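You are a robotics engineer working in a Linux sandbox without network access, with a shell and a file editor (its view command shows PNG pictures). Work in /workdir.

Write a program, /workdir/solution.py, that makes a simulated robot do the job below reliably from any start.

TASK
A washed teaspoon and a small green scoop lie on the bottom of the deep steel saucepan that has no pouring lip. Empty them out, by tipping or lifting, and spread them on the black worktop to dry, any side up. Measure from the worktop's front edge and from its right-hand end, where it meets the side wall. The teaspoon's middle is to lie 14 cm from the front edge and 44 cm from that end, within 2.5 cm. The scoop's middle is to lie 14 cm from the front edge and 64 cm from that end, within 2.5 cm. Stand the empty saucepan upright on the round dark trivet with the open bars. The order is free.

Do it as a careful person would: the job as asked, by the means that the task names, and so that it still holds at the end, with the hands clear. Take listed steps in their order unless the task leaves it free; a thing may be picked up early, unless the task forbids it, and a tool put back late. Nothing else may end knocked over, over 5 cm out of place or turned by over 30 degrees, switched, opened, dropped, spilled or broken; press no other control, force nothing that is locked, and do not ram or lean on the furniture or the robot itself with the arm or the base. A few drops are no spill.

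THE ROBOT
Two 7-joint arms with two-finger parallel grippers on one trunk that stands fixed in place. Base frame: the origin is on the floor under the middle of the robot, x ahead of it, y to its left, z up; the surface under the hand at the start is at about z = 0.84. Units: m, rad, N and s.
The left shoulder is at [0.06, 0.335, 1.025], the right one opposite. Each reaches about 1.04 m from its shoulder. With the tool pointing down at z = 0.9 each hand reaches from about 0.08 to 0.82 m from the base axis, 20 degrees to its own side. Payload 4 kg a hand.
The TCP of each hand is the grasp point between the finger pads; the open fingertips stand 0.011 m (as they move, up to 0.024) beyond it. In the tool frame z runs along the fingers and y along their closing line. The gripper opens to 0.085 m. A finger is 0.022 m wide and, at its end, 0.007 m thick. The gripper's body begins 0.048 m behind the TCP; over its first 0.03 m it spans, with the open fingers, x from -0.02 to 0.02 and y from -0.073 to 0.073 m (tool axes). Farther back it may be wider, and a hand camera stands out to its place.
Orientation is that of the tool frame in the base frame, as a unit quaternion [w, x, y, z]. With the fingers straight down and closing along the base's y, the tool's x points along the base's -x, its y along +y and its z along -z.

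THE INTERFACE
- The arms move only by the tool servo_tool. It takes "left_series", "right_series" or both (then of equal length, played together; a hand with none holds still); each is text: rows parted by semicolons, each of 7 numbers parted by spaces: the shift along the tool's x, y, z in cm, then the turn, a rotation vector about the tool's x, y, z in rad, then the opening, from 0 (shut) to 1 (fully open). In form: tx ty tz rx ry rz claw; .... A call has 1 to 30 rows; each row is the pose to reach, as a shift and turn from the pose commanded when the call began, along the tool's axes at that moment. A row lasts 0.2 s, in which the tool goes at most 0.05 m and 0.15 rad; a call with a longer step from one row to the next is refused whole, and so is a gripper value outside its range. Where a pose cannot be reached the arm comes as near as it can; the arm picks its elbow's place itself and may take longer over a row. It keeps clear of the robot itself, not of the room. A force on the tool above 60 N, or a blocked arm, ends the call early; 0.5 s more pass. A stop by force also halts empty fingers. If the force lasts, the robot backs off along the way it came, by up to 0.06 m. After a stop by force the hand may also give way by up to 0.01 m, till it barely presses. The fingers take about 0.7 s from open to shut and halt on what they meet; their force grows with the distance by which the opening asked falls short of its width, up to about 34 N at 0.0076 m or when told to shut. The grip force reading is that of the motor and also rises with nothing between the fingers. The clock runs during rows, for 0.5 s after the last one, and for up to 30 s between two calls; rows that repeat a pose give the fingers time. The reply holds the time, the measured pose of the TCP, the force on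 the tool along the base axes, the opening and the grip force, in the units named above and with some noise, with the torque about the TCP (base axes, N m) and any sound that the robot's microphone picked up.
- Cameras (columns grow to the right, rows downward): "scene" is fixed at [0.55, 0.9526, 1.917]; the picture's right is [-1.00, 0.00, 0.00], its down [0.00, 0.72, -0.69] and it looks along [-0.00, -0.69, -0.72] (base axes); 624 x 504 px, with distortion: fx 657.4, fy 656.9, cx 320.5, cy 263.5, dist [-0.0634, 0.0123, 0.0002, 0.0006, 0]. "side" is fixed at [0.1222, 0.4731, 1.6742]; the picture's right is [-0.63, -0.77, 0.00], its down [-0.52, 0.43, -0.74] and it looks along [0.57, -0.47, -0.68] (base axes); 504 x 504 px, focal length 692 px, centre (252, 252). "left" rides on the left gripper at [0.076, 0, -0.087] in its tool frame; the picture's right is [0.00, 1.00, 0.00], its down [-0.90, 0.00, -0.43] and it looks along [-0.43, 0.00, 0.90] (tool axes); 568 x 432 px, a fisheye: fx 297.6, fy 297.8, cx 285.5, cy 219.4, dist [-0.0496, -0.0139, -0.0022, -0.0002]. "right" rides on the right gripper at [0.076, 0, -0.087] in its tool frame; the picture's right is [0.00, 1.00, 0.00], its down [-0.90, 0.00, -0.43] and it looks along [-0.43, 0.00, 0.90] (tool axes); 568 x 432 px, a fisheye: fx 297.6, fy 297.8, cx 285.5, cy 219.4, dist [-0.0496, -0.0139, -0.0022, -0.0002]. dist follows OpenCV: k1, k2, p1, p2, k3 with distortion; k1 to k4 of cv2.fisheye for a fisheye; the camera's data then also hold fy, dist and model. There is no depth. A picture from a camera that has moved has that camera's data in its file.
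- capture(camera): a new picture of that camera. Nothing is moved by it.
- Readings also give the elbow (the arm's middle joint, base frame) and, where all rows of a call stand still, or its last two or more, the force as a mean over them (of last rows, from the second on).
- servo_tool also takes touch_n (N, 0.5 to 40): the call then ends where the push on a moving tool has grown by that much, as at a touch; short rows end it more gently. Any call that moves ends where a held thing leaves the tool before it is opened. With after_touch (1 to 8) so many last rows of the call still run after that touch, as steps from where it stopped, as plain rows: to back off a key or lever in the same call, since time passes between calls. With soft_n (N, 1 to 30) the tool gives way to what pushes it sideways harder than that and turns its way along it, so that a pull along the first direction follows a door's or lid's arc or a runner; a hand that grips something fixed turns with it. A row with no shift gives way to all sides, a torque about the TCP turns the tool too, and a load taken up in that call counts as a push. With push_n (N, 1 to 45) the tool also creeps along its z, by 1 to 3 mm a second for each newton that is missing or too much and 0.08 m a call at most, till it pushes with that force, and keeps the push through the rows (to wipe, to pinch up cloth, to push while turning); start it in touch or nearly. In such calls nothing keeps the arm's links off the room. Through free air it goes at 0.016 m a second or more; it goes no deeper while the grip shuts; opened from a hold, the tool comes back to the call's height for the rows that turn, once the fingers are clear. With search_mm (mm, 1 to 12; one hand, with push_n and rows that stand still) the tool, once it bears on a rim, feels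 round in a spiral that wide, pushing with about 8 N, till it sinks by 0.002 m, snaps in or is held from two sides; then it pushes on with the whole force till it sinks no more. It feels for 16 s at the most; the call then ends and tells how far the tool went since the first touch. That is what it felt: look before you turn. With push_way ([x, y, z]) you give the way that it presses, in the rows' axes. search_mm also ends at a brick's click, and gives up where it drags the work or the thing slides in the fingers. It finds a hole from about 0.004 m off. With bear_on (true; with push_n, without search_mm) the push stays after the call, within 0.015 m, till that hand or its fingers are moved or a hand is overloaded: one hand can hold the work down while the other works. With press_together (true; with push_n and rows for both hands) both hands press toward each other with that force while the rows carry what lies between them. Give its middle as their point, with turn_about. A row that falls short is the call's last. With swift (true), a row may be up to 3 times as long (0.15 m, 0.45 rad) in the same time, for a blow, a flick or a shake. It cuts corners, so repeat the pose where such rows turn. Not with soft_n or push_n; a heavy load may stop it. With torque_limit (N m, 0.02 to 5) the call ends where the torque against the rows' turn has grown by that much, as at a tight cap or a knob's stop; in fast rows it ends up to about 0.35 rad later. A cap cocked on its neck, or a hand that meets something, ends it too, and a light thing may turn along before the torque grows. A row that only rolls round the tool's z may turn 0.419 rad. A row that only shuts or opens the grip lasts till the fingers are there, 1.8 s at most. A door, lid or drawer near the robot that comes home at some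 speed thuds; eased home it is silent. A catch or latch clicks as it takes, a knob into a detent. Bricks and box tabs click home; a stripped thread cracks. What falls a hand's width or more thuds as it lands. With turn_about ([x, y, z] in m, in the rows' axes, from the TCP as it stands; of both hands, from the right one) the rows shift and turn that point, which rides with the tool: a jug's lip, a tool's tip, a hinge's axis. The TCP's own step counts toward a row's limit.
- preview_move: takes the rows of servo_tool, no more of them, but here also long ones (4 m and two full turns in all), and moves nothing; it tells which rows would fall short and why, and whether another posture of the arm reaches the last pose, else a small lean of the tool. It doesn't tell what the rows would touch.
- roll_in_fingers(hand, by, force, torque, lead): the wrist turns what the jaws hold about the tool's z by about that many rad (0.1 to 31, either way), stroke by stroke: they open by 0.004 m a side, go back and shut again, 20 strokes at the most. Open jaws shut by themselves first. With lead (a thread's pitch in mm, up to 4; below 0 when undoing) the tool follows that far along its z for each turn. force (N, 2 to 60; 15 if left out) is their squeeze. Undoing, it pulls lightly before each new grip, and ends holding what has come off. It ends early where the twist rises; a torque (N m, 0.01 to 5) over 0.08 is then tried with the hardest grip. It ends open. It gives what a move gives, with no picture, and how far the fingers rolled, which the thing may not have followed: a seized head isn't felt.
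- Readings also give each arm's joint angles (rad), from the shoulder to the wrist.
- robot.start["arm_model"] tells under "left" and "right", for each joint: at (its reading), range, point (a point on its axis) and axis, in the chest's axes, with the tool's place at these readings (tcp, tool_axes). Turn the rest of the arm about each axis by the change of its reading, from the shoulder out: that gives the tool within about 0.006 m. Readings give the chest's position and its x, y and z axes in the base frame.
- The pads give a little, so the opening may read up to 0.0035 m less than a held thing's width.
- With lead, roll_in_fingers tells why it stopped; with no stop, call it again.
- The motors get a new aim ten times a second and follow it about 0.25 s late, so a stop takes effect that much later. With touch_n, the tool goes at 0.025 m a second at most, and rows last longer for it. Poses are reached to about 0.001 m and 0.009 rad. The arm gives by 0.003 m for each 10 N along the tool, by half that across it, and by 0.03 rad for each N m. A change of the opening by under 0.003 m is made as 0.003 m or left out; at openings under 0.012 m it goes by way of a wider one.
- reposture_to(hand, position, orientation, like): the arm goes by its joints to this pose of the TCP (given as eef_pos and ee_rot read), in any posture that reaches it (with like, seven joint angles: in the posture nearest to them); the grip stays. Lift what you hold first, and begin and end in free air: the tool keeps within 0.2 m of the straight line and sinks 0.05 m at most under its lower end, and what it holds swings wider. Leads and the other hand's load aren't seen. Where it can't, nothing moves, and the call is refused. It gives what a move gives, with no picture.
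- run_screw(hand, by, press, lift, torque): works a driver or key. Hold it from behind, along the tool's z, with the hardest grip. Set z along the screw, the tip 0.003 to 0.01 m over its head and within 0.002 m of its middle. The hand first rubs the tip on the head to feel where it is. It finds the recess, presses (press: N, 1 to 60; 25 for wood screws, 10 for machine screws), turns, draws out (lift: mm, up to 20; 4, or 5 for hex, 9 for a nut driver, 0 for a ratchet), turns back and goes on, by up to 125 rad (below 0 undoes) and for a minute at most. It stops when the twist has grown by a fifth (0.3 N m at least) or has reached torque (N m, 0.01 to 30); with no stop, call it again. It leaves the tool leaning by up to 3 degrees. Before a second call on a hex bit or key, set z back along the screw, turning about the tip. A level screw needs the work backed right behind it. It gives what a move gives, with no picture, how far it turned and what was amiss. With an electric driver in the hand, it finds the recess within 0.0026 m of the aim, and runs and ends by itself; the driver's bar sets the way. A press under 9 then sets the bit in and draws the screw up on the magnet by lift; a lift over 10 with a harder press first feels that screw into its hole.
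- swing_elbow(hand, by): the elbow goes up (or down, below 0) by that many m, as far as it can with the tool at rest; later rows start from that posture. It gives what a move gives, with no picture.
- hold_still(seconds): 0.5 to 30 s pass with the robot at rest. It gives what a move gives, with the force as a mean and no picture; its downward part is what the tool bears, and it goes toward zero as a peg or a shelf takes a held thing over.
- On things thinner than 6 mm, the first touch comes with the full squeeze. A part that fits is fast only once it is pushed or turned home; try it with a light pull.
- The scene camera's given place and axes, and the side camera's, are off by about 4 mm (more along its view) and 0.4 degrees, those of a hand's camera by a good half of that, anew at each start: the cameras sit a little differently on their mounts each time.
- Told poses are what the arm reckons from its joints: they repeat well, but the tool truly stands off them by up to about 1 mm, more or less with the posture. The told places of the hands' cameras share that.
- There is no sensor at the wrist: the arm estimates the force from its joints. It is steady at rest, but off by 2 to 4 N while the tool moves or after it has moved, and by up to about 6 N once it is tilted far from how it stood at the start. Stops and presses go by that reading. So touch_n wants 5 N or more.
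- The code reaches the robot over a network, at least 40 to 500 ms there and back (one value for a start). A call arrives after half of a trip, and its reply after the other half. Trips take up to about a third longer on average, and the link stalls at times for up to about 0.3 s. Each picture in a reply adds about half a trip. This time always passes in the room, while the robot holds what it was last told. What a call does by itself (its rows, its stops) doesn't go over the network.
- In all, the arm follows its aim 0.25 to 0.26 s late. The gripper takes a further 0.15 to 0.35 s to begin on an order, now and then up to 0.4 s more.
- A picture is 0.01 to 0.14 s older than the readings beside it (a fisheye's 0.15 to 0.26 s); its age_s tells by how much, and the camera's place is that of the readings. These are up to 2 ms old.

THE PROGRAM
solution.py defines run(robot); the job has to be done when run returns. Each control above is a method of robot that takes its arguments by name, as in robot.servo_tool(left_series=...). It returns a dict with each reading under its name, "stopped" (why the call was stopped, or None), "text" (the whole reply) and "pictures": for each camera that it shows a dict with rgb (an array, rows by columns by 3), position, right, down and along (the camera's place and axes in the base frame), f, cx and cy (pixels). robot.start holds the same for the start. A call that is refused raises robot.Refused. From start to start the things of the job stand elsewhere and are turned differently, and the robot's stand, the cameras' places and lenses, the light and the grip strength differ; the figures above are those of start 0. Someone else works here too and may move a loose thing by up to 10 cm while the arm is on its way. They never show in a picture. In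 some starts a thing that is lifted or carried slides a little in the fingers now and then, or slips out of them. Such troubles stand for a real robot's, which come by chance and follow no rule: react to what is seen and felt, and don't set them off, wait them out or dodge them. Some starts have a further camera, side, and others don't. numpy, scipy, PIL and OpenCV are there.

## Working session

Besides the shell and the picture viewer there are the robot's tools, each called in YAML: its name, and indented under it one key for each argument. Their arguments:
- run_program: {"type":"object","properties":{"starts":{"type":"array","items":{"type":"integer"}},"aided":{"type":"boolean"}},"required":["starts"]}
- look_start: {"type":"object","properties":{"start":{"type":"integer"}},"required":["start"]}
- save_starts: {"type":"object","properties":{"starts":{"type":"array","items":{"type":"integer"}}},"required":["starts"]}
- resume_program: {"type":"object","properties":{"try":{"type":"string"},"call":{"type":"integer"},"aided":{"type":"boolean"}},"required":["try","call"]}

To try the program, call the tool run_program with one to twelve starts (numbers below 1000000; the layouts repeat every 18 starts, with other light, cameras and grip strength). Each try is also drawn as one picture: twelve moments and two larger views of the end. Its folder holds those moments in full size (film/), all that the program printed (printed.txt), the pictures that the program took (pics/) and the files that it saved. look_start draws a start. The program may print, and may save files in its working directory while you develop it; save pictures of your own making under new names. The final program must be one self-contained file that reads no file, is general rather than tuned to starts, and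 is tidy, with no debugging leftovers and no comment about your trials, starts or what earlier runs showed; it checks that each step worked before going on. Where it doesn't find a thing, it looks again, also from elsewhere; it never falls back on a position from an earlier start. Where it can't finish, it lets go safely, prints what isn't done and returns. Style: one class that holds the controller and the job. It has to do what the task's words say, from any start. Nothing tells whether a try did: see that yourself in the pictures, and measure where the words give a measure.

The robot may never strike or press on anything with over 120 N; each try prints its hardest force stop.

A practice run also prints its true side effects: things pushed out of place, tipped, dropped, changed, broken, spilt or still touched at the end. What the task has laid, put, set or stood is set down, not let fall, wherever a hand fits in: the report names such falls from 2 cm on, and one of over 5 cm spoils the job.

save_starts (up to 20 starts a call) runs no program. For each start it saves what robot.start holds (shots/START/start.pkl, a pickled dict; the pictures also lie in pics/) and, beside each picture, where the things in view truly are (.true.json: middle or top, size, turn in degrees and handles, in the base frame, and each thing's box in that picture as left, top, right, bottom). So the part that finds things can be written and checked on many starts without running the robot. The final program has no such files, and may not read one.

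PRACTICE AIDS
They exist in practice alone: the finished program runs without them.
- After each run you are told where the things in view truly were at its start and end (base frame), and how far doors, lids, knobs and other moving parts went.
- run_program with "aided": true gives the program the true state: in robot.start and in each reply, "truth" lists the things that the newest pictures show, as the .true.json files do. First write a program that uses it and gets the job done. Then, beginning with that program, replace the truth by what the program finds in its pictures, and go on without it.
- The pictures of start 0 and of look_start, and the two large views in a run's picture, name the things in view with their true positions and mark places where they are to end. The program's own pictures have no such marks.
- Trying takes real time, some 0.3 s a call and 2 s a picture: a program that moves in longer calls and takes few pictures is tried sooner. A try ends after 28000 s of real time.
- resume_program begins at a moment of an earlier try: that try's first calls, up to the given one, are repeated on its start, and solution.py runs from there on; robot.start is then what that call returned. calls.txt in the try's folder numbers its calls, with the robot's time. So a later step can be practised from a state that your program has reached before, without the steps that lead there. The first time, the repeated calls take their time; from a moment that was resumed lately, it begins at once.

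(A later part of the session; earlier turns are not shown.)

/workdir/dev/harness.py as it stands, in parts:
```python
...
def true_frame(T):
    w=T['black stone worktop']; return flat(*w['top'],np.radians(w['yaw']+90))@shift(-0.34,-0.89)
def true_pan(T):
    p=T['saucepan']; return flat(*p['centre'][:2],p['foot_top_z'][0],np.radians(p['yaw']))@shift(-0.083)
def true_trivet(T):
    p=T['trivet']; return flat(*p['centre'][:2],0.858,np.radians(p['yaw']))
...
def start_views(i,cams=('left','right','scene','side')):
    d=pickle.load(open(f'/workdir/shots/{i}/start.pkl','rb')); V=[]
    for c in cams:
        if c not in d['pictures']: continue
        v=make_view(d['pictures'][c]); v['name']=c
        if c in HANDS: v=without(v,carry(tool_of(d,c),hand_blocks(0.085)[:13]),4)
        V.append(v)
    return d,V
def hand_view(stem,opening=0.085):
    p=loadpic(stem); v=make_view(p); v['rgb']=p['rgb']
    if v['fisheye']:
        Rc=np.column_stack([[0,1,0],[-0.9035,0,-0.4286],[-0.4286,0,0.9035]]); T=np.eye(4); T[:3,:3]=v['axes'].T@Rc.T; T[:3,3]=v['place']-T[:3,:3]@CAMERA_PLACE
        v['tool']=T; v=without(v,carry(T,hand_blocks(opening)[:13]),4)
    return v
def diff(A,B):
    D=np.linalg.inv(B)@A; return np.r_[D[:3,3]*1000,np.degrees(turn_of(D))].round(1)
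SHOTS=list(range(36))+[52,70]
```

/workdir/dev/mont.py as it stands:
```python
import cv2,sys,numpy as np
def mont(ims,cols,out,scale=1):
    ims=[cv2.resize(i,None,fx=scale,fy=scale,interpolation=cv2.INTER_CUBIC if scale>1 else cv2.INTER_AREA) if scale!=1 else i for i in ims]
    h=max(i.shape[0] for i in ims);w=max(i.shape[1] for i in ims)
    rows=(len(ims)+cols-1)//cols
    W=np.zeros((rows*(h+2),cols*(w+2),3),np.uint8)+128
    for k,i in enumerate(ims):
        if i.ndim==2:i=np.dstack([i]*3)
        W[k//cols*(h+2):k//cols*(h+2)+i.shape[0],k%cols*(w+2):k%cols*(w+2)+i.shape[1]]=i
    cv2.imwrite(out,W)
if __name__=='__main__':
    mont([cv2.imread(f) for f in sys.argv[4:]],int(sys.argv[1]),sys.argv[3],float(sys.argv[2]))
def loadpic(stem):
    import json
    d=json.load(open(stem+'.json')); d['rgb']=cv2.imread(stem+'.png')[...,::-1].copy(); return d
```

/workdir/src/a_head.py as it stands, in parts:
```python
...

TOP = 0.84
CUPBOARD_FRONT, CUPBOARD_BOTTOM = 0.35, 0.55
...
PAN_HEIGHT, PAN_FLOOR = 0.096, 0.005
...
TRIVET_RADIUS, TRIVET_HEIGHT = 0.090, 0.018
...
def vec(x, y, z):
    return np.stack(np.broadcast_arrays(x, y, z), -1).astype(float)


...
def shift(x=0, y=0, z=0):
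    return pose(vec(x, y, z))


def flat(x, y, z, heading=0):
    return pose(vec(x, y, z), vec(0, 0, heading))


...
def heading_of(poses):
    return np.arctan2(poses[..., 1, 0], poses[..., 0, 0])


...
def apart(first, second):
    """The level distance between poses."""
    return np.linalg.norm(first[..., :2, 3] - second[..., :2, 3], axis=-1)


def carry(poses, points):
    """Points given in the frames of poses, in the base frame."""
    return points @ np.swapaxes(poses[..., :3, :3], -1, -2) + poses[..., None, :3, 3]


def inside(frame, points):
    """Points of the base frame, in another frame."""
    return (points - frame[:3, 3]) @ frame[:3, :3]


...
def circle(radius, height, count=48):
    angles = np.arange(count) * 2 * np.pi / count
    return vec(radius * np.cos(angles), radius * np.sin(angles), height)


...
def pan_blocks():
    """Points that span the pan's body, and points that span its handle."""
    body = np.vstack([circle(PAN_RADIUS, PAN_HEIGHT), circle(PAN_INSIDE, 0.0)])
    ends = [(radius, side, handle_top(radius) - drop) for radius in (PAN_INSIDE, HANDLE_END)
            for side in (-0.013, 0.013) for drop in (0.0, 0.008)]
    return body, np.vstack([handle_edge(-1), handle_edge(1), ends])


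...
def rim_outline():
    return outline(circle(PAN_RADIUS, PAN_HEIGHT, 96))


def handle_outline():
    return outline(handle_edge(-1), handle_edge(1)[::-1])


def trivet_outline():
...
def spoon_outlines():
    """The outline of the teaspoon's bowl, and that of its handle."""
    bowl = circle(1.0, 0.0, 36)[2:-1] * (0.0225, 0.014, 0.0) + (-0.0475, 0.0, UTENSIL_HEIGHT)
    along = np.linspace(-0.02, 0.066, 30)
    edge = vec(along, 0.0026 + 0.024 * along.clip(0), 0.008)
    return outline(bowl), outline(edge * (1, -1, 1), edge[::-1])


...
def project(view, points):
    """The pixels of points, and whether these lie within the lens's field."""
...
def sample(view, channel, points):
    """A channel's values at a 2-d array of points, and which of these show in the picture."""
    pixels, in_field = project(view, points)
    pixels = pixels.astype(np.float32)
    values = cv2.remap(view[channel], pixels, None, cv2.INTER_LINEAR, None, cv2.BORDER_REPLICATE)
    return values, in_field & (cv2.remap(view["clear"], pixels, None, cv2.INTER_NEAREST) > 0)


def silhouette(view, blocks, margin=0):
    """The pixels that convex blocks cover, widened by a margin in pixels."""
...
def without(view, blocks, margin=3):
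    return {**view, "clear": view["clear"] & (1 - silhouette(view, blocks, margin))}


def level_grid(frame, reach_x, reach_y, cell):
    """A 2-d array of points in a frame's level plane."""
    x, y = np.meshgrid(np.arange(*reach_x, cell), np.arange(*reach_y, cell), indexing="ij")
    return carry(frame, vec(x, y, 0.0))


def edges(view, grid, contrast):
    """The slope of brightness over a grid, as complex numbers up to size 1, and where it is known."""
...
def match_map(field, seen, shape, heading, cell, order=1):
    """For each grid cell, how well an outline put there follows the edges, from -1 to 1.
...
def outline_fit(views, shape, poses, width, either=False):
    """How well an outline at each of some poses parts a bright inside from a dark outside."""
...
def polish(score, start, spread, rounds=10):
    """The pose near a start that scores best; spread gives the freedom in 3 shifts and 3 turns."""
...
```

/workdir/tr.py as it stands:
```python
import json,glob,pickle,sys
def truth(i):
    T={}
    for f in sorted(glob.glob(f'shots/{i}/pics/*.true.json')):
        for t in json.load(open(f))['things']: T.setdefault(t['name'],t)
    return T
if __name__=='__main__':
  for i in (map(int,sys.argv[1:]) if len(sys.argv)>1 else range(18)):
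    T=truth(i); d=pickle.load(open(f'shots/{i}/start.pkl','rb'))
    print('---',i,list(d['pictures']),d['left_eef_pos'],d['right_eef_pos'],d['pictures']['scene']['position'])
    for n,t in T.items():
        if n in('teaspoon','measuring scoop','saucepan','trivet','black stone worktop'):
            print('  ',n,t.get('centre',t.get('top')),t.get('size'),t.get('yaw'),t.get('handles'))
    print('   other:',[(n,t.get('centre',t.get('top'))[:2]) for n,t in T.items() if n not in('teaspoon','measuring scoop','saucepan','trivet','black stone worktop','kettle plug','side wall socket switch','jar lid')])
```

```bash
cd /workdir && sed -i 's/^TOP = 0.84$/TOP, DEPTH = 0.84, 0.70/' src/a_head.py && cat > src/b_see.py <<'E'


def search_worktop(views):
    """The worktop's frame, roughly, from the lines where its dark top ends; None if unclear."""
    cell = 0.006
    grid = level_grid(flat(0, 0, TOP), (-0.6, 1.5), (-1.5, 1.5), cell)
    spots, slopes = [], []
    for view in views:
        field, _ = edges(view, grid, 0.15)
        grey, seen = sample(view, "grey", grid)
        darkest = cv2.erode(cv2.blur(grey, (3, 3)), np.ones((5, 5), np.uint8))
        if seen.any():
            keep = (np.abs(field) > 0.25) & (darkest < np.percentile(grey[seen], 25) + 0.4)
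            spots += list(grid[keep] @ (1, 1j, 0))
            slopes += list(field[keep])
    spots, slopes = np.array(spots), np.array(slopes)

    def lengths(outward, offsets):
        """How much edge, dark side inward, lies on each of some parallel lines."""
        slope = slopes / outward
        keep = slope.real > 3 * np.abs(slope.imag)
        bins = np.append(offsets, offsets[-1] + cell) - cell / 2
        votes = np.histogram((spots[keep] / outward).real, bins, weights=slope.real[keep])[0]
        return cell * np.convolve(votes, (0.25, 0.5, 0.25), "same")

    fronts, ends = np.arange(0.12, 0.7, cell), np.arange(0.15, 1.3, cell)
    fits = []
    for heading in np.radians(np.arange(-80, 81)):
        inward = np.exp(1j * heading)
        front, end = lengths(-inward, -fronts[::-1])[::-1], lengths(-1j * inward, ends)
        both = front + lengths(inward, fronts + DEPTH)
        fits.append((both.max() + end.max(), min(front[both.argmax()], end.max()),
                     heading, fronts[both.argmax()], ends[end.argmax()]))
    _, shortest, heading, front, end = max(fits)
    return flat(0, 0, TOP, heading) @ shift(front, -end) if shortest > 0.3 else None


def refine_worktop(views, frame):
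    """The worktop's frame fitted to its edges in close views; None if these don't show enough."""
    across = np.arange(-0.035, 0.035, 0.001)
    sides = [(vec(0, np.arange(0.05, 1.0, 0.005), 0), vec(-1, 0, 0)),
             (vec(np.arange(0.04, DEPTH - 0.04, 0.005), 0, 0), vec(0, -1, 0))]
    rows = []
    for side, (line, outward) in enumerate(sides):
        for view in views:
            eye = inside(frame, view["place"])
            # From outside, the slab's face shows, and its lower edge is not the one to measure from.
            if eye @ outward > -0.02:
                continue
            grey, seen = sample(view, "grey", carry(frame, line[:, None] + across[:, None] * outward))
            grey = cv2.blur(grey, (1, 5))
            rise = np.gradient(np.exp(grey), axis=1)
            found = rise[:, 6:-6].argmax(1) + 6
            index = np.arange(len(line))
            distance = np.linalg.norm(line - eye, axis=1)
            good = seen.all(1) & (grey[index, found + 4] > grey[index, found - 4] + 0.15)
            good &= distance < 0.65
            rows += [(side, *outward[:2], np.cross(point, outward)[2], offset)
                     for point, offset in zip(line[good], across[found[good]])]
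    rows = np.array(rows).reshape(-1, 5)
    side, terms, offsets = rows[:, 0], rows[:, 1:4], rows[:, 4]
    fit = np.zeros(3)
    for scale in (0.02, 0.01, 0.006, 0.004, 0.003, 0.003):
        weights = 1 / (1 + ((terms @ fit - offsets) / scale) ** 2)
        fit = np.linalg.lstsq(terms * weights[:, None], offsets * weights, rcond=None)[0]
    agreeing = side[np.abs(terms @ fit - offsets) < 0.004]
    refine_worktop.last = (np.sum(agreeing == 0), np.sum(side == 0), np.sum(agreeing == 1), np.sum(side == 1))
    if min(np.sum(agreeing == 0), np.sum(agreeing == 1)) < 30:
        return None
    return frame @ flat(fit[0], fit[1], 0, fit[2])


def best_match(view, frame, shapes, headings, cell, reach=((0, DEPTH), (0, 1.3)), order=1):
    """The best place in a level plane for a shape of one or more outlines, and its score."""
    grid = level_grid(frame, *reach, cell)
    field, seen = edges(view, grid, 0.12 if order == 1 else 0.05)
    if order == 2:
        field = field ** 2 / (np.abs(field) + 1e-6)
    best = (-1.0, frame)
    for heading in headings:
        scores = np.min([match_map(field, seen, shape, heading, cell, order) for shape in shapes], 0)
        spot = np.unravel_index(scores.argmax(), scores.shape)
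        if scores[spot] > best[0]:
            best = (scores[spot], flat(*grid[spot], heading_of(frame) + heading))
    return best


def fit_pan(views, start, spread, score=None):
    """The pan's pose near a start, fitted to its rim and handle, and how well each of them fits."""
    rim, handle = rim_outline(), handle_outline()
    to_rim = shift(z=PAN_HEIGHT)
    found = start @ to_rim
    for width, share in ((0.004, 1.0), (0.0015, 0.3)):
        def score(poses):
            poses = poses @ np.linalg.inv(to_rim)
            return outline_fit(views, rim, poses, width) + 0.3 * outline_fit(views, handle, poses, 2 * width)
        found = polish(score, found, share * np.array(spread))
    found = (found @ np.linalg.inv(to_rim))[None]
    return found[0], outline_fit(views, rim, found, 0.002)[0], outline_fit(views, handle, found, 0.004)[0]


def detect_pan(view, worktop):
    """The pose of a level pan anywhere in a view, and how well its rim and its handle fit."""
    fits = []
    for height in (0.0, TRIVET_HEIGHT):
        _, rim = best_match(view, worktop @ shift(z=height + PAN_HEIGHT), [rim_outline()], [0.0], 0.004)
        poses = rim @ flat(0, 0, -PAN_HEIGHT, np.radians(np.arange(0, 360, 1.5)))
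        start = poses[outline_fit([view], handle_outline(), poses, 0.005).argmax()]
        fits.append(fit_pan([view], start, (0.004, 0.004, 0.006, 0, 0, 0.03)))
    return max(fits, key=lambda fit: fit[1])


def detect_trivet(view, worktop):
    """The pose of the trivet's top anywhere in a view, and how well its ring and bars fit."""
    shape = trivet_outline()
    _, found = best_match(view, worktop @ shift(z=TRIVET_HEIGHT), [shape],
                          np.radians(np.arange(0, 180, 5)), 0.003)
    found = polish(lambda poses: outline_fit([view], shape, poses, 0.003), found,
                   (0.002, 0.002, 0, 0, 0, 0.04), 6)
    return found, outline_fit([view], shape, found[None], 0.003)[0]
E
cat > /tmp/a.py <<'E'
exec(open('/workdir/dev/harness.py').read())
for i in SHOTS:
    d,V=start_views(i); T=truth(i); F=true_frame(T); t=time.time()
    r=search_worktop(V); r0=search_worktop(V[:2])
    s=f'{i} {diff(r,F)[[0,1,5]]} {None if r0 is None else diff(r0,F)[[0,1,5]]}'
    for v in V:
        p,a,b=detect_pan(v,r); e=diff(p,true_pan(T)); q,c=detect_trivet(v,r)
        s+=f' |{v["name"][:2]} {np.hypot(*e[:2]):3.0f} {e[5]:4.0f} {a:.2f} {b:.2f} T{1000*apart(q,true_trivet(T)):3.0f} {c:.2f}'
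    print(s)
print(time.time()-t)
for run,i in (('009_start0',0),('009_start11',11)):
    T=truth(i);F=true_frame(T); V=[hand_view(f[:-4]) for f in sorted(glob.glob(f'runs/{run}/pics/*.png'))]; V=[v for v in V if v['fisheye']]
    print(diff(refine_worktop(V,F@flat(0.01,-0.012,0,0.02)),F),refine_worktop.last)
    for v in V[2:]:
        p,a,b=detect_pan(v,F); e=diff(p,true_pan(T)); q,c=detect_trivet(v,F)
        print(v['place'],e,round(a,2),round(b,2),'T',diff(q,true_trivet(T)),round(c,2))
E
python3 /tmp/a.py
```

```text
0 [-2. 10.  0.] [-2. -2.  0.] |le   2  168 0.95 0.09 T245 0.19 |ri 693   96 0.34 0.26 T628 0.09 |sc  12   -0 0.91 0.74 T 16 0.69 |si   5   -0 0.74 0.87 T  7 0.71
1 [2. 4. 0.] [-4.  4.  0.] |le   4  104 0.93 0.08 T362 0.22 |ri 698  -44 0.36 0.32 T454 0.15 |sc   3   -0 0.95 0.93 T  1 0.90 |si   9   -0 0.90 0.81 T 10 0.84
2 [ 2. -0.  0.] [2. 6. 0.] |le   4  103 0.89 0.07 T387 0.20 |ri 685   94 0.44 0.39 T707 0.14 |sc   2   -0 0.94 0.73 T  1 0.76 |si   7   -0 0.93 0.78 T 11 0.86
3 [-2. -0.  0.] [-2. -0.  0.] |le   7  102 0.90 0.06 T328 0.17 |ri 681   91 0.55 0.44 T  5 0.51 |sc   6   -1 0.91 0.69 T  3 0.76 |si   6   -0 0.86 0.58 T  7 0.57
4 [2. 6. 0.] [-4.  6.  0.] |le 474   34 0.54 0.12 T  6 0.81 |ri 689   95 0.36 0.32 T 11 0.81 |sc   3   -0 0.94 0.68 T  4 0.88 |si   4   -0 0.92 0.74 T  6 0.89
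5 [-4.  6.  0.] [-10.  -0.   0.] |le 493   19 0.30 0.14 T258 0.23 |ri 690   97 0.27 0.37 T  5 0.39 |sc   6   -0 0.94 0.93 T  6 0.87 |si  19   -0 0.90 0.88 T  9 0.79
6 [-4.  4.  0.] [-4. 10.  0.] |le 502   25 0.19 0.18 T553 0.13 |ri 686   97 0.28 0.33 T552 0.14 |sc   4   -0 0.92 0.85 T 10 0.81 |si   9   -0 0.86 0.53 T 14 0.83
7 [-4.  6.  0.] [-4.  6.  0.] |le   3  -96 0.88 0.16 T266 0.23 |ri 674   93 0.53 0.46 T  4 0.85 |sc   4   -0 0.92 0.77 T  9 0.88 |si  11   -0 0.91 0.86 T  8 0.86
8 [-4. 16.  0.] [ -4. 238.   0.] |le 476   19 0.50 0.18 T320 0.20 |ri 684   94 0.46 0.41 T491 0.10 |sc  13    0 0.95 0.98 T 16 0.92 |si   6   -0 0.90 0.61 T 12 0.83
9 [-2.  4.  0.] [-2. -2.  0.] |le   4  102 0.93 0.08 T375 0.18 |ri 697  -48 0.40 0.32 T  2 0.58 |sc   4   -0 0.93 0.98 T  8 0.86 |si   3   -2 0.90 0.48 T  5 0.58
10 [4. 4. 0.] [4. 4. 0.] |le 473   18 0.58 0.13 T384 0.16 |ri 687   92 0.48 0.41 T472 0.27 |sc   7   -0 0.94 0.88 T  7 0.74 |si   8   -1 0.91 0.77 T 13 0.73
11 [-2. -2.  0.] [-2. -2.  0.] |le   5  127 0.91 0.09 T328 0.16 |ri 697   94 0.45 0.28 T425 0.25 |sc   2   -0 0.93 0.81 T  3 0.87 |si   9   -1 0.87 0.49 T  6 0.59
12 [ 2. 10.  0.] [4.5 5.  1. ] |le 495   26 0.22 0.22 T451 0.14 |ri 243   24 0.36 0.12 T454 0.11 |sc   7   -0 0.94 0.72 T 11 0.87 |si   6   -0 0.86 0.66 T  7 0.81
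13 [-4.  6.  0.] [ 2. 12.  0.] |le   4   -0 0.93 0.32 T549 0.13 |ri   3  122 0.89 0.17 T 13 0.43 |sc  10    0 0.95 0.98 T 13 0.92 |si   2   -0 0.92 0.55 T  1 0.78
14 [-4. -0.  0.] [-4.  6.  0.] |le 496  -46 0.31 0.21 T327 0.25 |ri 678   94 0.44 0.45 T575 0.10 |sc   7   -0 0.96 0.98 T  9 0.90 |si   3   -0 0.95 0.69 T  5 0.80
15 [ 4. -2.  0.] [-2. -2.  0.] |le   3 -114 0.90 0.62 T  8 0.75 |ri 543  -71 0.26 0.36 T  4 0.82 |sc   8    0 0.93 0.78 T 10 0.89 |si   4    0 0.96 0.98 T  2 0.93
16 [ 6.2 -1.5  0. ] None |le  29  125 0.85 0.18 T350 0.14 |ri   3  108 0.91 0.06 T 10 0.84 |sc   4   -0 0.92 0.96 T  4 0.84 |si   2   -0 0.95 0.99 T  5 0.92
17 [-8. 10.  0.] [-2. 10.  0.] |le   6  104 0.91 0.09 T341 0.22 |ri 686   95 0.36 0.32 T485 0.13 |sc  10   -0 0.91 0.82 T 19 0.84 |si   5   -0 0.94 0.69 T  6 0.80
18 [-2.  4.  0.] [4. 4. 0.] |le   3  103 0.95 0.09 T250 0.19 |ri 684   91 0.51 0.40 T330 0.31 |sc   3    0 0.95 0.98 T  5 0.93 |si   6    0 0.93 0.41 T  4 0.71
19 [-4.  4.  0.] [ -4. 232.   0.] |le 476   19 0.53 0.17 T335 0.24 |ri 703   27 0.21 0.20 T523 0.15 |sc   1   -1 0.94 0.88 T  2 0.89 |si  14   -0 0.83 0.55 T 13 0.61
20 [2. 6. 0.] [-10.  12.   0.] |le 486   22 0.30 0.14 T390 0.21 |ri 162  -86 0.36 0.19 T509 0.14 |sc   3    0 0.90 0.66 T 10 0.71 |si  24   -0 0.75 0.57 T 12 0.46
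21 [-2. -0.  0.] [-2. -6.  0.] |le   1  -66 0.90 0.08 T323 0.17 |ri 692   97 0.26 0.30 T  4 0.44 |sc   3   -1 0.94 0.97 T  6 0.88 |si   7   -1 0.87 0.67 T  6 0.76
22 [ 2. -0.  0.] None |le 468  -16 0.47 0.24 T  0 0.83 |ri 690  100 0.27 0.19 T  3 0.83 |sc   2   -1 0.90 0.85 T  3 0.88 |si   3   -0 0.95 0.87 T  3 0.90
23 [-4.  6.  0.] [-10.  -0.   0.] |le   7  171 0.82 0.06 T265 0.17 |ri 684   96 0.35 0.39 T447 0.15 |sc   4   -1 0.93 0.80 T 17 0.85 |si   3   -1 0.91 0.85 T  3 0.84
24 [ 2. 10.  0.] [-4.  4.  0.] |le 469  -43 0.44 0.27 T282 0.18 |ri 198   80 0.40 0.07 T554 0.14 |sc   8    0 0.94 0.84 T 10 0.89 |si   8   -0 0.91 0.65 T 14 0.68
25 [-4.  6.  0.] [-4.  6.  0.] |le   7  104 0.78 0.11 T358 0.14 |ri 682   94 0.42 0.41 T 11 0.86 |sc   5    0 0.96 0.80 T  7 0.87 |si   4   -2 0.92 0.49 T 13 0.87
26 [-4. 10.  0.] [-4.  4.  0.] |le 556  162 0.43 0.55 T440 0.15 |ri 695   94 0.46 0.38 T 13 0.30 |sc   5   -0 0.92 0.74 T 14 0.86 |si   9   -0 0.89 0.72 T  7 0.80
27 [-2.  4.  0.] [-2.  4.  0.] |le   4  103 0.87 0.08 T376 0.17 |ri 549  -56 0.23 0.34 T  8 0.74 |sc   5   -0 0.94 0.69 T 15 0.80 |si  12   -1 0.88 0.83 T  5 0.77
28 [4. 4. 0.] [ 4. 10.  0.] |le   1  104 0.94 0.09 T359 0.27 |ri  11  123 0.78 0.18 T467 0.30 |sc   9    0 0.94 0.95 T  7 0.76 |si   2   -0 0.90 0.76 T  7 0.71
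29 [0.5 4.  1. ] [-2. 10.  0.] |le   8 -154 0.92 0.09 T316 0.14 |ri   8  124 0.73 0.14 T  5 0.51 |sc   4   -0 0.93 0.91 T 13 0.87 |si   6   -1 0.89 0.61 T 16 0.71
30 [ 4.6 -1.   1. ] [ 4.6 -1.   1. ] |le 580  158 0.51 0.50 T458 0.14 |ri 680   93 0.53 0.44 T569 0.11 |sc  12   -0 0.96 0.94 T 13 0.89 |si   4   -0 0.89 0.77 T  2 0.85
31 [ 8. -0.  0.] [ 2. -0.  0.] |le   4   -1 0.95 0.75 T296 0.19 |ri 535  -73 0.29 0.41 T  6 0.64 |sc  12   -0 0.91 0.67 T 14 0.83 |si   5   -0 0.83 0.70 T  6 0.74
32 [ 2. -0.  0.] [ 2. -0.  0.] |le 463   21 0.55 0.15 T323 0.20 |ri 696   96 0.32 0.25 T481 0.15 |sc   5    0 0.95 0.74 T  6 0.87 |si   7   -0 0.88 0.65 T  9 0.83
33 [-2. -2.  0.] [ -2. 232.   0.] |le   3 -126 0.90 0.37 T  6 0.74 |ri 695   96 0.32 0.26 T  5 0.85 |sc   0   -0 0.93 0.96 T  2 0.90 |si   2   -1 0.91 0.83 T  3 0.88
34 [-0.5 -2.2  0. ] [-6.5  3.8  0. ] |le  13  125 0.84 0.25 T361 0.27 |ri   6  120 0.90 0.26 T  5 0.83 |sc   6   -0 0.94 0.86 T  9 0.84 |si   6   -0 0.88 0.72 T 10 0.80
35 [-2. -2.  0.] [-2.  4.  0.] |le   2  102 0.90 0.11 T339 0.18 |ri 686   92 0.56 0.38 T450 0.28 |sc   4   -0 0.94 0.78 T  2 0.85 |si   3   -1 0.92 0.71 T  4 0.86
52 [ 0.2 -7.5  0. ] None |le   9  123 0.88 0.26 T349 0.17 |ri   2  126 0.91 0.15 T  5 0.76 |sc   8   -0 0.88 0.64 T 11 0.67 |si   2   -1 0.93 0.37 T  1 0.73
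70 [-5.8  4.5  0. ] None |le   5    5 0.82 0.25 T628 0.17 |ri   3  120 0.90 0.21 T  2 0.79 |sc   3   -1 0.93 0.90 T  9 0.84 |si   2   -1 0.92 0.86 T  2 0.85
3.01042103767395
[ 0.3 -1.1  0.   0.   0.   0. ] (np.int64(96), np.int64(131), np.int64(267), np.int64(267))
[0.6901 0.1507 1.141 ] [-1.9  4.4 -3.2  0.   0.  -0.1] 0.94 0.99 T [-1.6  6.8  0.   0.   0.  -0.3] 0.9
[0.6203 0.1506 1.1207] [-1.2  5.4 -4.   0.   0.   0.7] 0.99 0.84 T [-2.5  9.   0.   0.   0.  -0. ] 0.82
[0.4501 0.2007 1.2512] [  0.4   4.7  -5.2   0.    0.  116. ] 0.98 0.15 T [-154.7  222.3    0.     0.     0.   109.5] 0.15
[ 0.4505 -0.1996  1.2495] [ -7.3 -12.9  12.2   0.    0.  -77.9] 0.8 0.07 T [-182.4  290.     0.     0.     0.    87. ] 0.25
[ 0.6508 -0.2005  1.2195] [ 1.5 -3.8  3.8  0.   0.   1.1] 0.87 0.49 T [ 1.6  0.3  0.   0.   0.  -2.2] 0.92
[ 0.7507 -0.1602  1.1392] [ 194.4 -595.3   24.2    0.     0.   157.8] 0.36 0.4 T [-0.2  2.3  0.   0.   0.  -2.2] 0.94
[ 0.7209 -0.1003  1.0797] [-2.1 -2.2 -3.2  0.   0.   5.7] 0.7 0.41 T [-4.9 -2.9  0.   0.   0.  -1.3] 0.5
[ 0.6003 -0.0006  1.099 ] [-1.6 -0.3 -3.5  0.   0.   3.3] 0.98 0.28 T [-2.3  0.1  0.   0.   0.  -0.7] 0.88
[ 0.4 -0.   0.   0.   0.  -0.1] (np.int64(103), np.int64(141), np.int64(226), np.int64(279))
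[0.69   0.1507 1.1402] [ 0.4  2.8 -0.4  0.   0.  -0.5] 0.94 0.99 T [ 0.7 -1.8  0.   0.   0.  -0.3] 0.93
[0.6195 0.1506 1.1208] [-0.9  3.1  0.8  0.   0.   0.2] 0.99 0.94 T [ 1.3 -2.1  0.   0.   0.  -0.3] 0.82
[0.4483 0.1999 1.2502] [  2.2   3.1  -1.6   0.    0.  114.4] 0.98 0.15 T [ 272.5 -197.7    0.     0.     0.   -36.9] 0.14
[ 0.45   -0.1994  1.2499] [  0.3  -5.1  -1.6   0.    0.  -77.3] 0.93 0.11 T [0.8 1.8 0.  0.  0.  0.6] 0.62
[ 0.6502 -0.2001  1.2194] [ 0.4 -5.5 -0.5  0.   0.   1.6] 0.88 0.49 T [-0.2  1.5  0.   0.   0.  -1.2] 0.92
[ 0.75   -0.1591  1.1398] [ 190.9 -592.5   26.7    0.     0.   157.8] 0.37 0.44 T [ 1.2  1.9  0.   0.   0.  -1. ] 0.93
[ 0.7207 -0.0994  1.0791] [ 2.7 -1.5 -3.5  0.   0.   5.5] 0.7 0.37 T [ 371.2 -812.4    0.     0.     0.   -73.2] 0.07
[0.6004 0.0009 1.0995] [ 2.4 -0.6 -4.7  0.   0.   1.3] 0.98 0.34 T [ 1.2  0.9  0.   0.   0.  -0.1] 0.87
```

```bash
cd /workdir && cat >> src/b_see.py <<'E'


def floor_and_worktop(view, pan):
    """The view without the pan's wall and handle."""
    floor = silhouette(view, [carry(pan, circle(PAN_FLOOR_RADIUS - 0.001, PAN_FLOOR + 0.004))])
    mouth = silhouette(view, [carry(pan, circle(PAN_INSIDE, PAN_HEIGHT))])
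    outside = without(view, [carry(pan, block) for block in pan_blocks()], 5)
    return {**view, "clear": outside["clear"] | (view["clear"] & floor & mouth)}


def detect_teaspoon(view, near, reach):
    """The teaspoon's pose within reach of a place, and how well its bowl and handle fit."""
    shapes = spoon_outlines()
    window = ((-reach - 0.07, reach + 0.07),) * 2
    score, found = best_match(view, near @ shift(z=UTENSIL_HEIGHT), shapes,
                              np.radians(np.arange(0, 360, 3)), 0.0012, window, order=2)
    return found @ shift(z=-UTENSIL_HEIGHT), score


def detect_scoop(view, near, reach):
    """The scoop's pose within reach of a place, and how much of it shows as green."""
    cell = 0.001
    grid = level_grid(near @ shift(z=UTENSIL_HEIGHT), *((-reach - 0.04, reach + 0.04),) * 2, cell)
    green, seen = sample(view, "green", grid)
    green = cv2.GaussianBlur(green * seen, (0, 0), 1.2)
    peak = cv2.blur(green, (9, 9)).max()
    mask = cv2.morphologyEx((green > 0.5 * peak).astype(np.uint8), cv2.MORPH_CLOSE, np.ones((7, 7), np.uint8))
    count, labels = cv2.connectedComponents(mask)
    detect_scoop.last = (peak, green, mask)
    if count < 2:
        return near, 0.0
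    blob = labels == 1 + np.bincount(labels.ravel(), green.ravel())[1:].argmax()
    depth = distance_transform_edt(blob) * cell
    bowl = grid[depth > 0.8 * depth.max()].mean(0)
    rest = grid[blob] - bowl
    rest = rest[np.linalg.norm(rest, axis=1) > 0.022]
    if len(rest) < 20:
        return near, 0.0
    heading = np.arctan2(*rest.mean(0)[1::-1])
    found = flat(*bowl[:2], near[2, 3], heading) @ shift(0.026)
    return found, (peak, blob.sum() * cell ** 2 * 1e4, depth.max())
E
for r in 004 005 006; do echo $r; ls runs/${r}_start9/pics/*.png | xargs -n1 basename | tr '\n' ' '; done
python3 dev/mont.py 5 0.6 /tmp/a.png $(ls runs/00[456]_start9/pics/*left.png | grep -v 000_)
```

```text
004
000_left.png 000_right.png 000_scene.png 000_side.png 002_left.png 008_left.png 009_scene.png 010_side.png 012_left.png 014_left.png 015_scene.png 017_left.png 018_scene.png 021_left.png 024_left.png 028_right.png 030_right.png 032_right.png 033_scene.png 034_side.png 005
000_left.png 000_right.png 000_scene.png 000_side.png 005_scene.png 008_scene.png 011_scene.png 014_scene.png 015_left.png 019_scene.png 022_scene.png 025_scene.png 029_scene.png 032_scene.png 035_scene.png 038_scene.png 039_left.png 043_scene.png 046_scene.png 049_scene.png 053_left.png 056_scene.png 057_left.png 061_scene.png 064_scene.png 067_scene.png 068_left.png 071_scene.png 074_scene.png 006
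000_left.png 000_right.png 000_scene.png 000_side.png 002_left.png 006_scene.png 007_left.png 008_scene.png 011_scene.png 014_scene.png 015_left.png 020_scene.png 021_left.png 026_scene.png 029_scene.png 032_scene.png 034_left.png 036_scene.png 038_left.png 042_scene.png 043_left.png 044_scene.png 047_scene.png 050_scene.png 051_left.png 056_scene.png 057_left.png 062_scene.png 065_scene.png 068_scene.png 070_left.png 072_scene.png 074_left.png 078_scene.png 081_scene.png 084_scene.png 085_left.png 089_scene.png 090_left.png 093_scene.png 096_scene.png 102_right.png 104_right.png 107_scene.png 108_right.png 111_scene.png 112_right.png 113_side.png 
```

View /tmp/a.png

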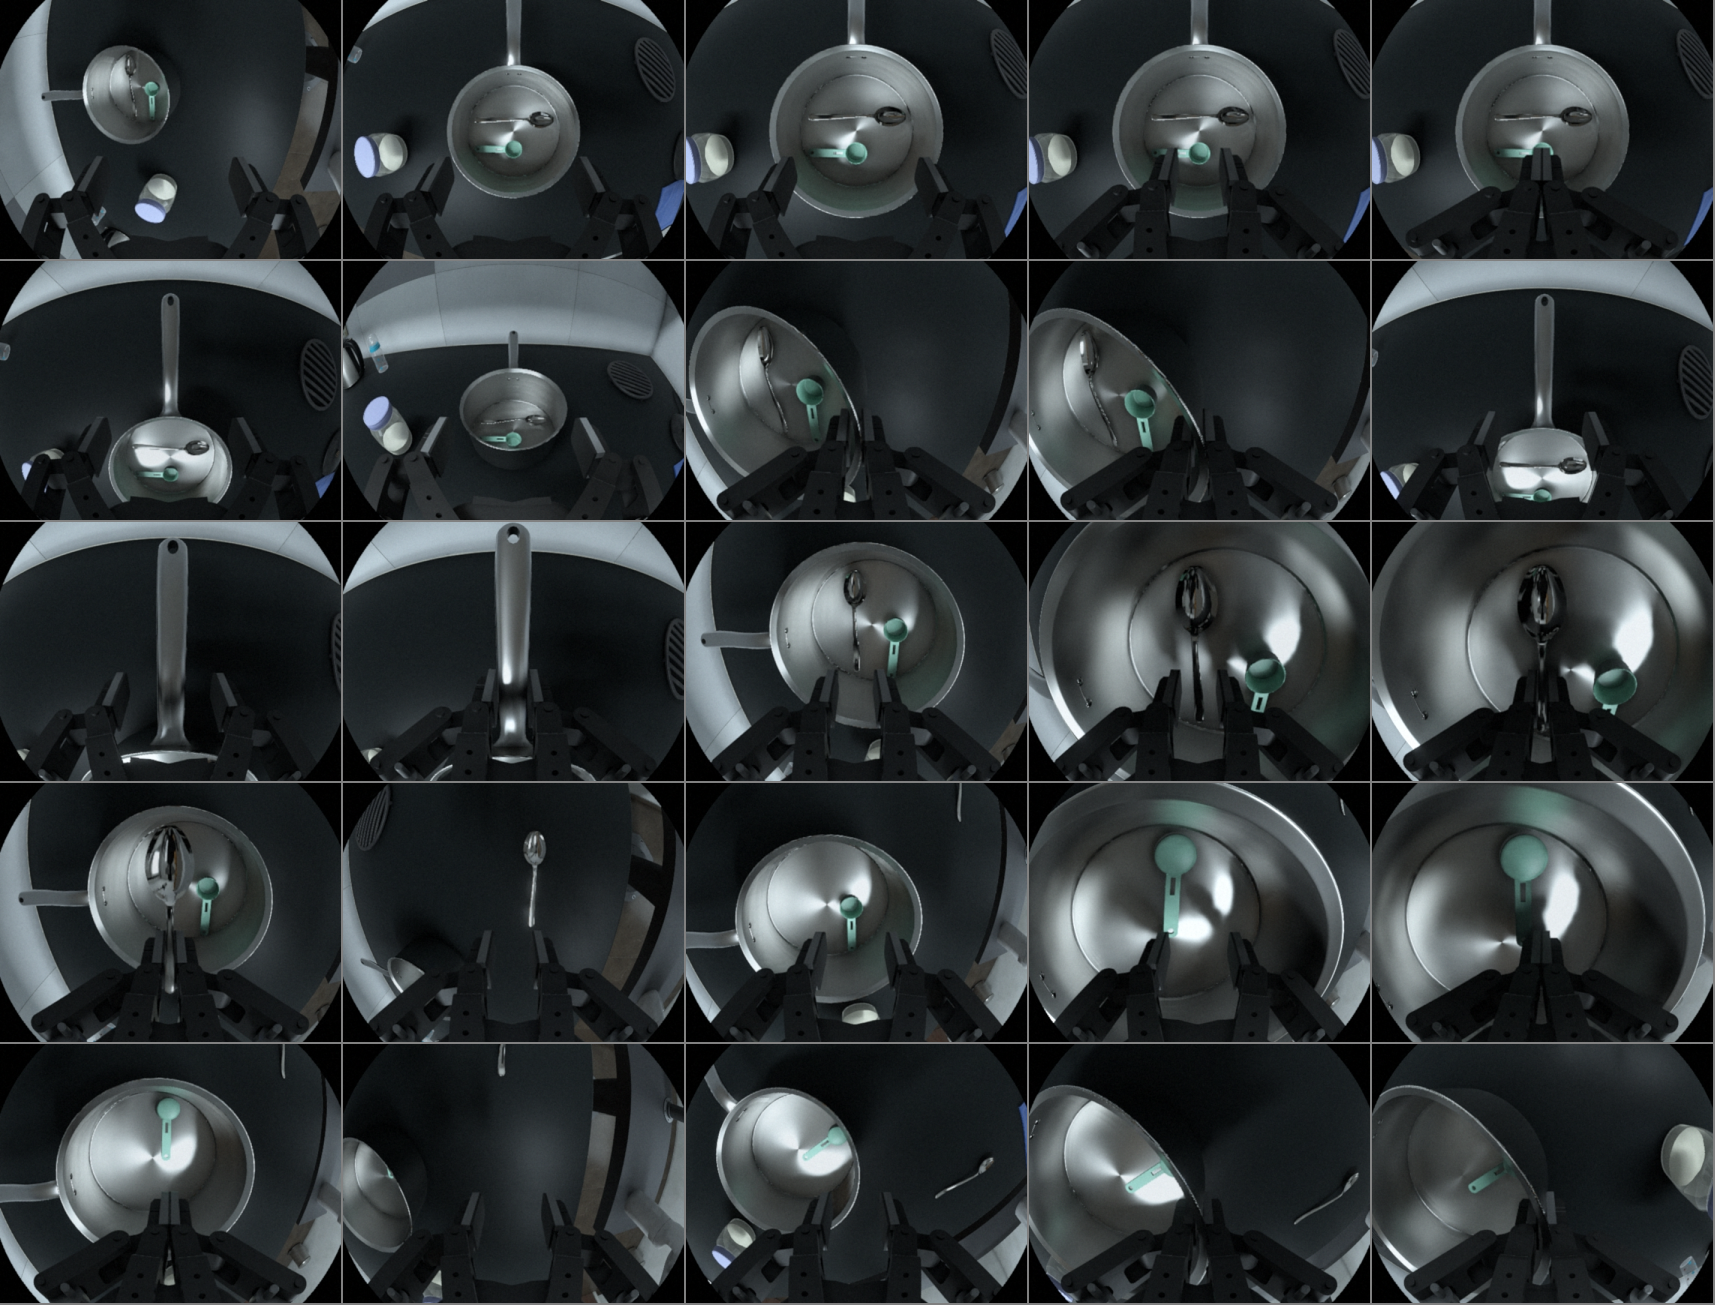

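```bash
cd /workdir && cat >> dev/harness.py <<'E'
def draw(im,v,pts,col,r=1):
    px,ok=project(v,pts.reshape(-1,3))
    for p in px[ok]: cv2.circle(im,(int(round(p[0]*4)),int(round(p[1]*4))),r*2,col,-1,cv2.LINE_AA,2)
def gam(rgb,g=0.6): return (255*(np.asarray(rgb)/255.)**g).astype(np.uint8)[...,::-1].copy()
SPOON=np.vstack([s[0] for s in spoon_outlines()]); SCOOP=np.vstack([circle(0.014,0.012,20)-(0.026,0,0),vec(np.linspace(-0.01,0.04,10),0,0.012)])
E
cat > /tmp/a.py <<'E'
exec(open('/workdir/dev/harness.py').read())
L=[('004_start9/pics/002_left',.085),('004_start9/pics/008_left',.085),('004_start9/pics/012_left',.085),('004_start9/pics/014_left',.03),('004_start9/pics/021_left',.085),('004_start9/pics/024_left',.085),('006_start9/pics/002_left',.026),('006_start9/pics/007_left',.026),('006_start9/pics/034_left',.03),('006_start9/pics/038_left',.046),('006_start9/pics/043_left',.046),('006_start9/pics/057_left',.0),('006_start9/pics/074_left',.034),('009_start0/pics/005_left',.085),('009_start11/pics/007_left',.085),('009_start11/pics/026_right',.085)]
T=truth(9);F=true_frame(T); ims=[]
for f,w in L:
    v=hand_view('runs/'+f,w); t=time.time(); p,a,b=detect_pan(v,F); im=gam(v['rgb']); t1=time.time()
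    if '034' in f: p=true_pan(T)
    u=floor_and_worktop(v,p); near=flat(p[0,3],p[1,3],TOP+0.003)
    if '034' in f: near=flat(.49,-.05,TOP)
    s,ss=detect_teaspoon(u,near,0.09); t2=time.time(); c,cs=detect_scoop(u,near,0.09)
    im[u['clear']==0]=im[u['clear']==0]*0.6
    draw(im,v,carry(p,np.vstack([rim_outline()[0],handle_outline()[0]])),(0,255,255)); draw(im,v,carry(s,SPOON),(0,0,255)); draw(im,v,carry(c,SCOOP),(255,0,255))
    print(f[-22:],diff(p,true_pan(T)),round(a,2),round(b,2),'spoon',s[:2,3],round(ss,2),'scoop',c[:2,3],np.round(cs,3),round(t1-t,1),round(t2-t1,1)); ims.append(im)
mont(ims,4,'/tmp/a.png',0.8)
E
python3 /tmp/a.py
```

```text
4_start9/pics/002_left [ 1.2 -2.8  0.1  0.   0.   0.2] 0.98 0.59 spoon [0.7148 0.1492] 0.43 scoop [0.6651 0.1761] [ 0.292 11.72   0.014] 0.2 2.2
4_start9/pics/008_left [ 0.6  1.9 -1.1  0.   0.  -0.3] 0.94 0.99 spoon [0.7106 0.1491] 0.64 scoop [0.6906 0.1519] 0.0 0.2 2.1
4_start9/pics/012_left [ 0.9  2.2 -0.6  0.   0.   0.4] 0.95 0.99 spoon [0.7097 0.1518] 0.66 scoop [0.6909 0.1522] 0.0 0.2 2.4
4_start9/pics/014_left [ 0.5  1.8 -0.   0.   0.  -0.6] 0.95 0.99 spoon [0.7117 0.1478] 0.64 scoop [0.6905 0.1518] 0.0 0.2 2.2
4_start9/pics/021_left [ -1.1   5.5 -12.5   0.    0.   -1.3] 0.79 0.99 spoon [0.7125 0.1491] 0.67 scoop [0.6612 0.1778] [0.188 7.39  0.009] 0.2 2.2
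4_start9/pics/024_left [-0.2  2.4  1.3  0.   0.   5.7] 0.97 0.21 spoon [0.711  0.1532] 0.42 scoop [0.6662 0.1795] [ 0.26  12.77   0.015] 0.2 2.3
6_start9/pics/002_left [ 0.3 -1.6  0.   0.   0.   1.1] 0.98 0.46 spoon [0.7139 0.136 ] 0.58 scoop [0.6598 0.1803] [0.298 8.54  0.011] 0.2 2.2
6_start9/pics/007_left [  12.6   27.5   -2.1   -0.    -0.  -112. ] 0.24 0.13 spoon [0.7118 0.1459] 0.57 scoop [0.7026 0.1775] 0.0 0.2 2.3
6_start9/pics/034_left [0. 0. 0. 0. 0. 0.] 0.8 0.21 spoon [ 0.4884 -0.0528] 0.92 scoop [ 0.5882 -0.1034] [  0.054 346.01    0.078] 0.2 2.2
6_start9/pics/038_left [ 1.2 -2.  -0.7  0.   0.   1.9] 0.96 0.92 spoon [0.65   0.1704] 0.49 scoop [0.6912 0.148 ] 0.0 0.2 2.3
6_start9/pics/043_left [  -7.1    0.8   -3.9   -0.    -0.  -158.9] 0.54 0.13 spoon [0.6549 0.1264] 0.47 scoop [0.6806 0.1129] [ 0.173 10.51   0.013] 0.2 2.3
6_start9/pics/057_left [ 1.4 -1.3  0.   0.   0.   1.3] 0.97 0.97 spoon [0.7018 0.1531] 0.39 scoop [0.6742 0.1132] [ 0.172 10.06   0.012] 0.2 2.3
6_start9/pics/074_left [ 2.4  1.  -0.8  0.   0.   3.1] 0.94 0.54 spoon [0.7136 0.1302] 0.38 scoop [0.6764 0.1197] [0.155 7.75  0.01 ] 0.2 2.2
9_start0/pics/005_left [-1.9  4.4 -3.2  0.   0.  -0.1] 0.94 0.99 spoon [0.7093 0.1528] 0.66 scoop [0.6881 0.1544] 0.0 0.2 2.3
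_start11/pics/007_left [-0.9  3.1  0.8  0.   0.   0.2] 0.99 0.94 spoon [0.7115 0.1479] 0.6 scoop [0.6603 0.1793] [ 0.235 12.35   0.015] 0.2 2.2
start11/pics/026_right [ 2.4 -0.6 -4.7  0.   0.   1.3] 0.98 0.34 spoon [0.7124 0.1502] 0.58 scoop [0.6924 0.1494] 0.0 0.2 2.2
```

View /tmp/a.png

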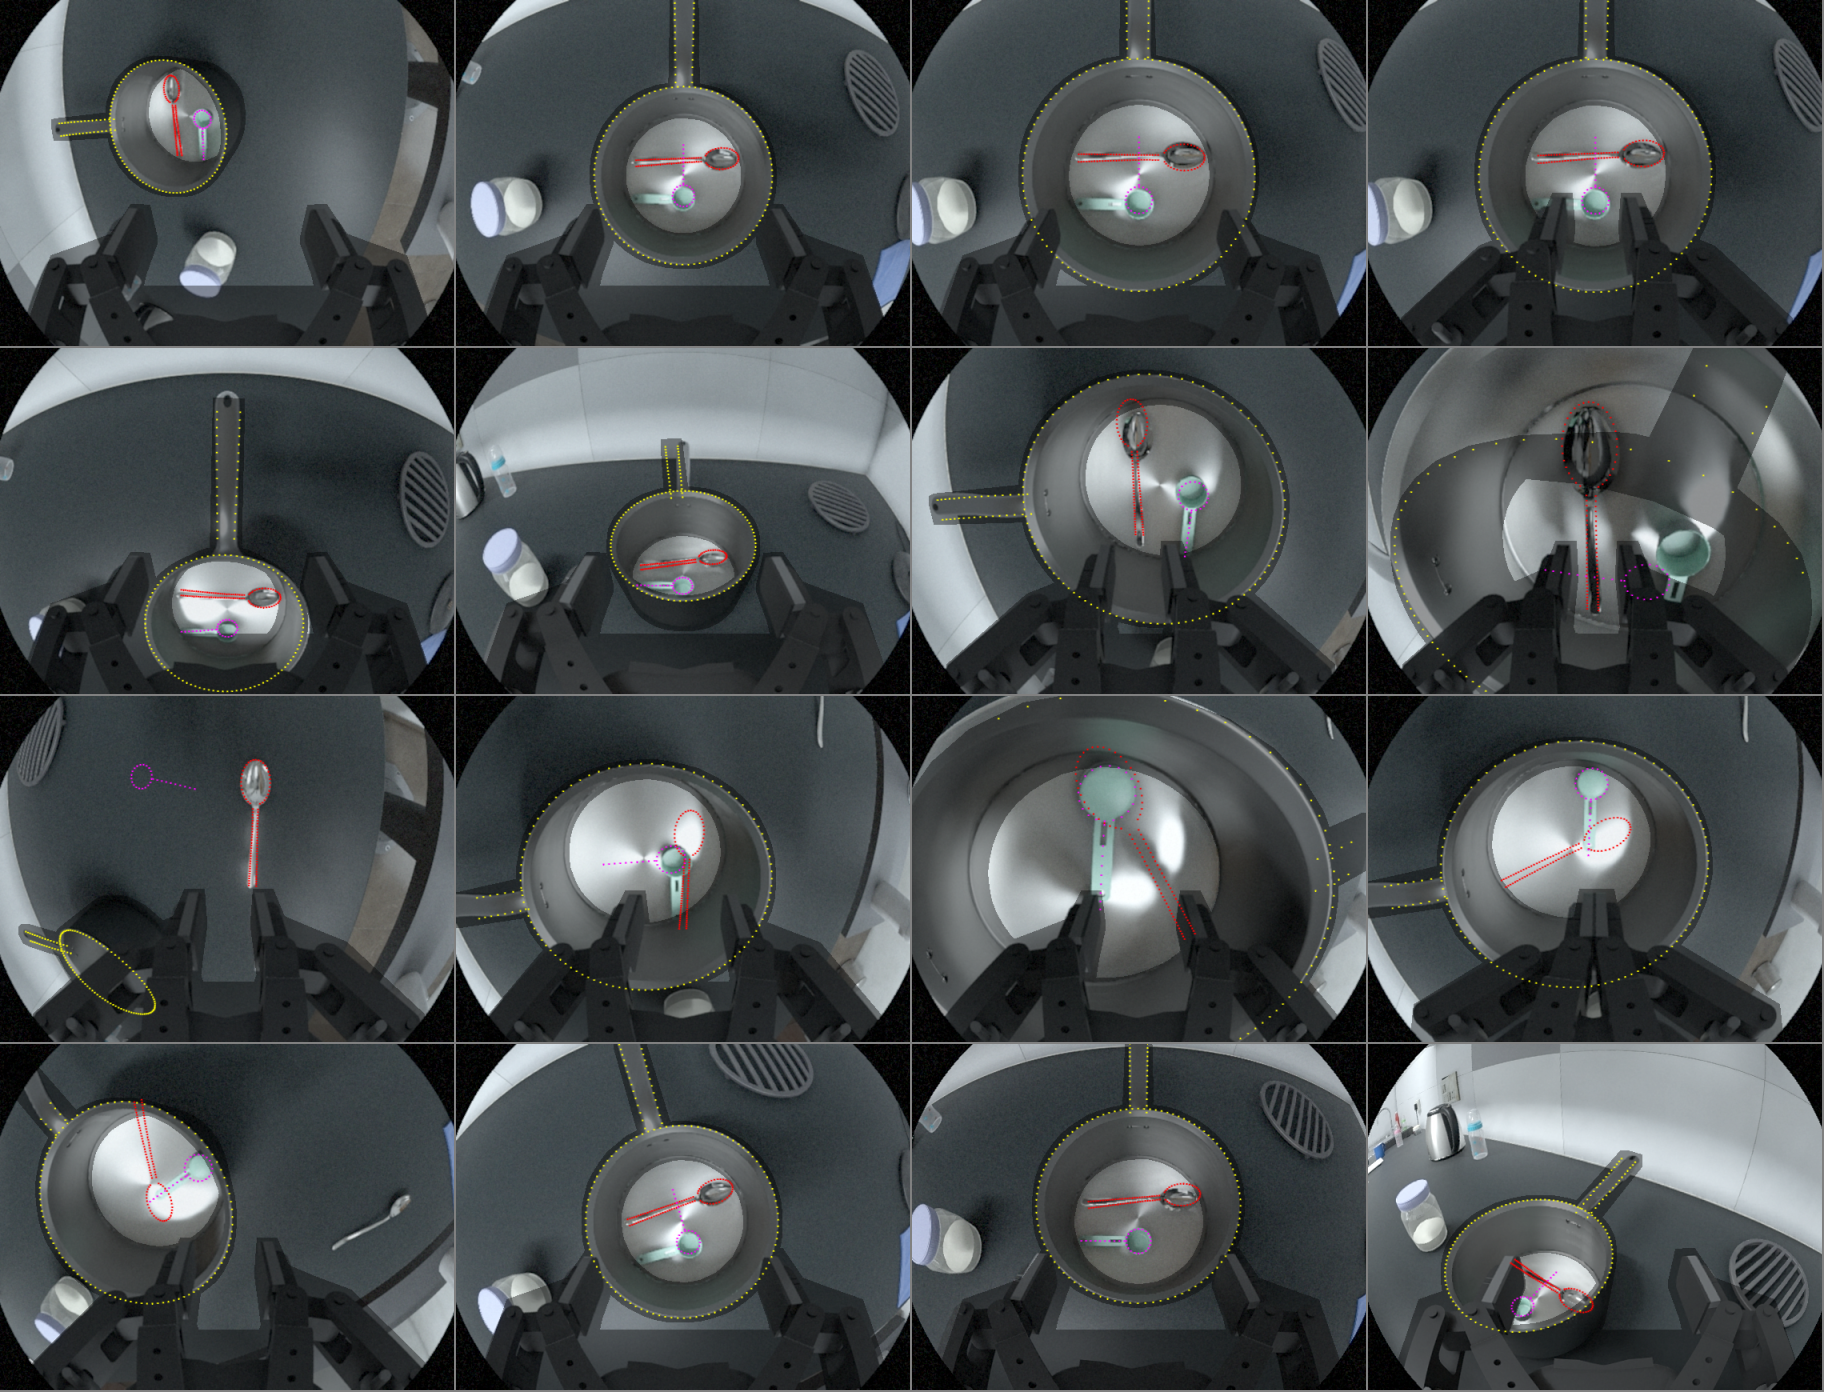

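```bash
cd /workdir && cat > /tmp/a.py <<'E'
exec(open('/workdir/dev/harness.py').read())
L=[('004_start9/pics/002_left',.085),('004_start9/pics/008_left',.085),('006_start9/pics/002_left',.026),('006_start9/pics/007_left',.026),('006_start9/pics/038_left',.046),('006_start9/pics/057_left',.0),('009_start0/pics/005_left',.085),('009_start11/pics/007_left',.085)]
T=truth(9);F=true_frame(T); A=[];B=[];C=[];D=[]
for f,w in L:
    v=hand_view('runs/'+f,w); p=true_pan(T)
    grid=level_grid(flat(.69,.15,.853),(-.09,.09),(-.09,.09),0.001)
    rgb=cv2.GaussianBlur(v['rgb'].astype(np.float32),(0,0),0.7); v['c']=rgb
    c,s=sample(v,'c',grid); A.append(gam(c,0.8))
    g,s=sample(v,'grey',grid); g=cv2.GaussianBlur(g,(0,0),0.6); hp=g-cv2.GaussianBlur(g,(0,0),2.5)
    B.append((128+hp*500).clip(0,255).astype(np.uint8))
    sl=np.gradient(hp,axis=0)+1j*np.gradient(hp,axis=1); m=np.abs(sl); C.append((255*m**2/(m**2+0.025**2)).astype(np.uint8))
    bright=rgb[rgb.mean(2)>=np.percentile(rgb.mean(2),70)]; wb=np.median(bright/bright[:,1:2],axis=0); c=c/wb; print(wb)
    gr=(c[...,1]-c[...,0]); gr=np.minimum(gr,1.6*(c[...,1]-0.5*(c[...,0]+c[...,2])))/np.sqrt(c[...,1]+20); D.append((gr*50).clip(0,255).astype(np.uint8))
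mont(A+B+C+D,8,'/tmp/a.png',1.25)
E
python3 /tmp/a.py
```

```text
[0.9141 1.     1.0414]
[0.9169 1.     1.0182]
[0.9265 1.     1.0139]
[0.9309 1.     1.0115]
[0.9316 1.     1.0129]
[0.9308 1.     1.0156]
[0.9256 1.     1.0177]
[0.9457 1.     1.0118]
```

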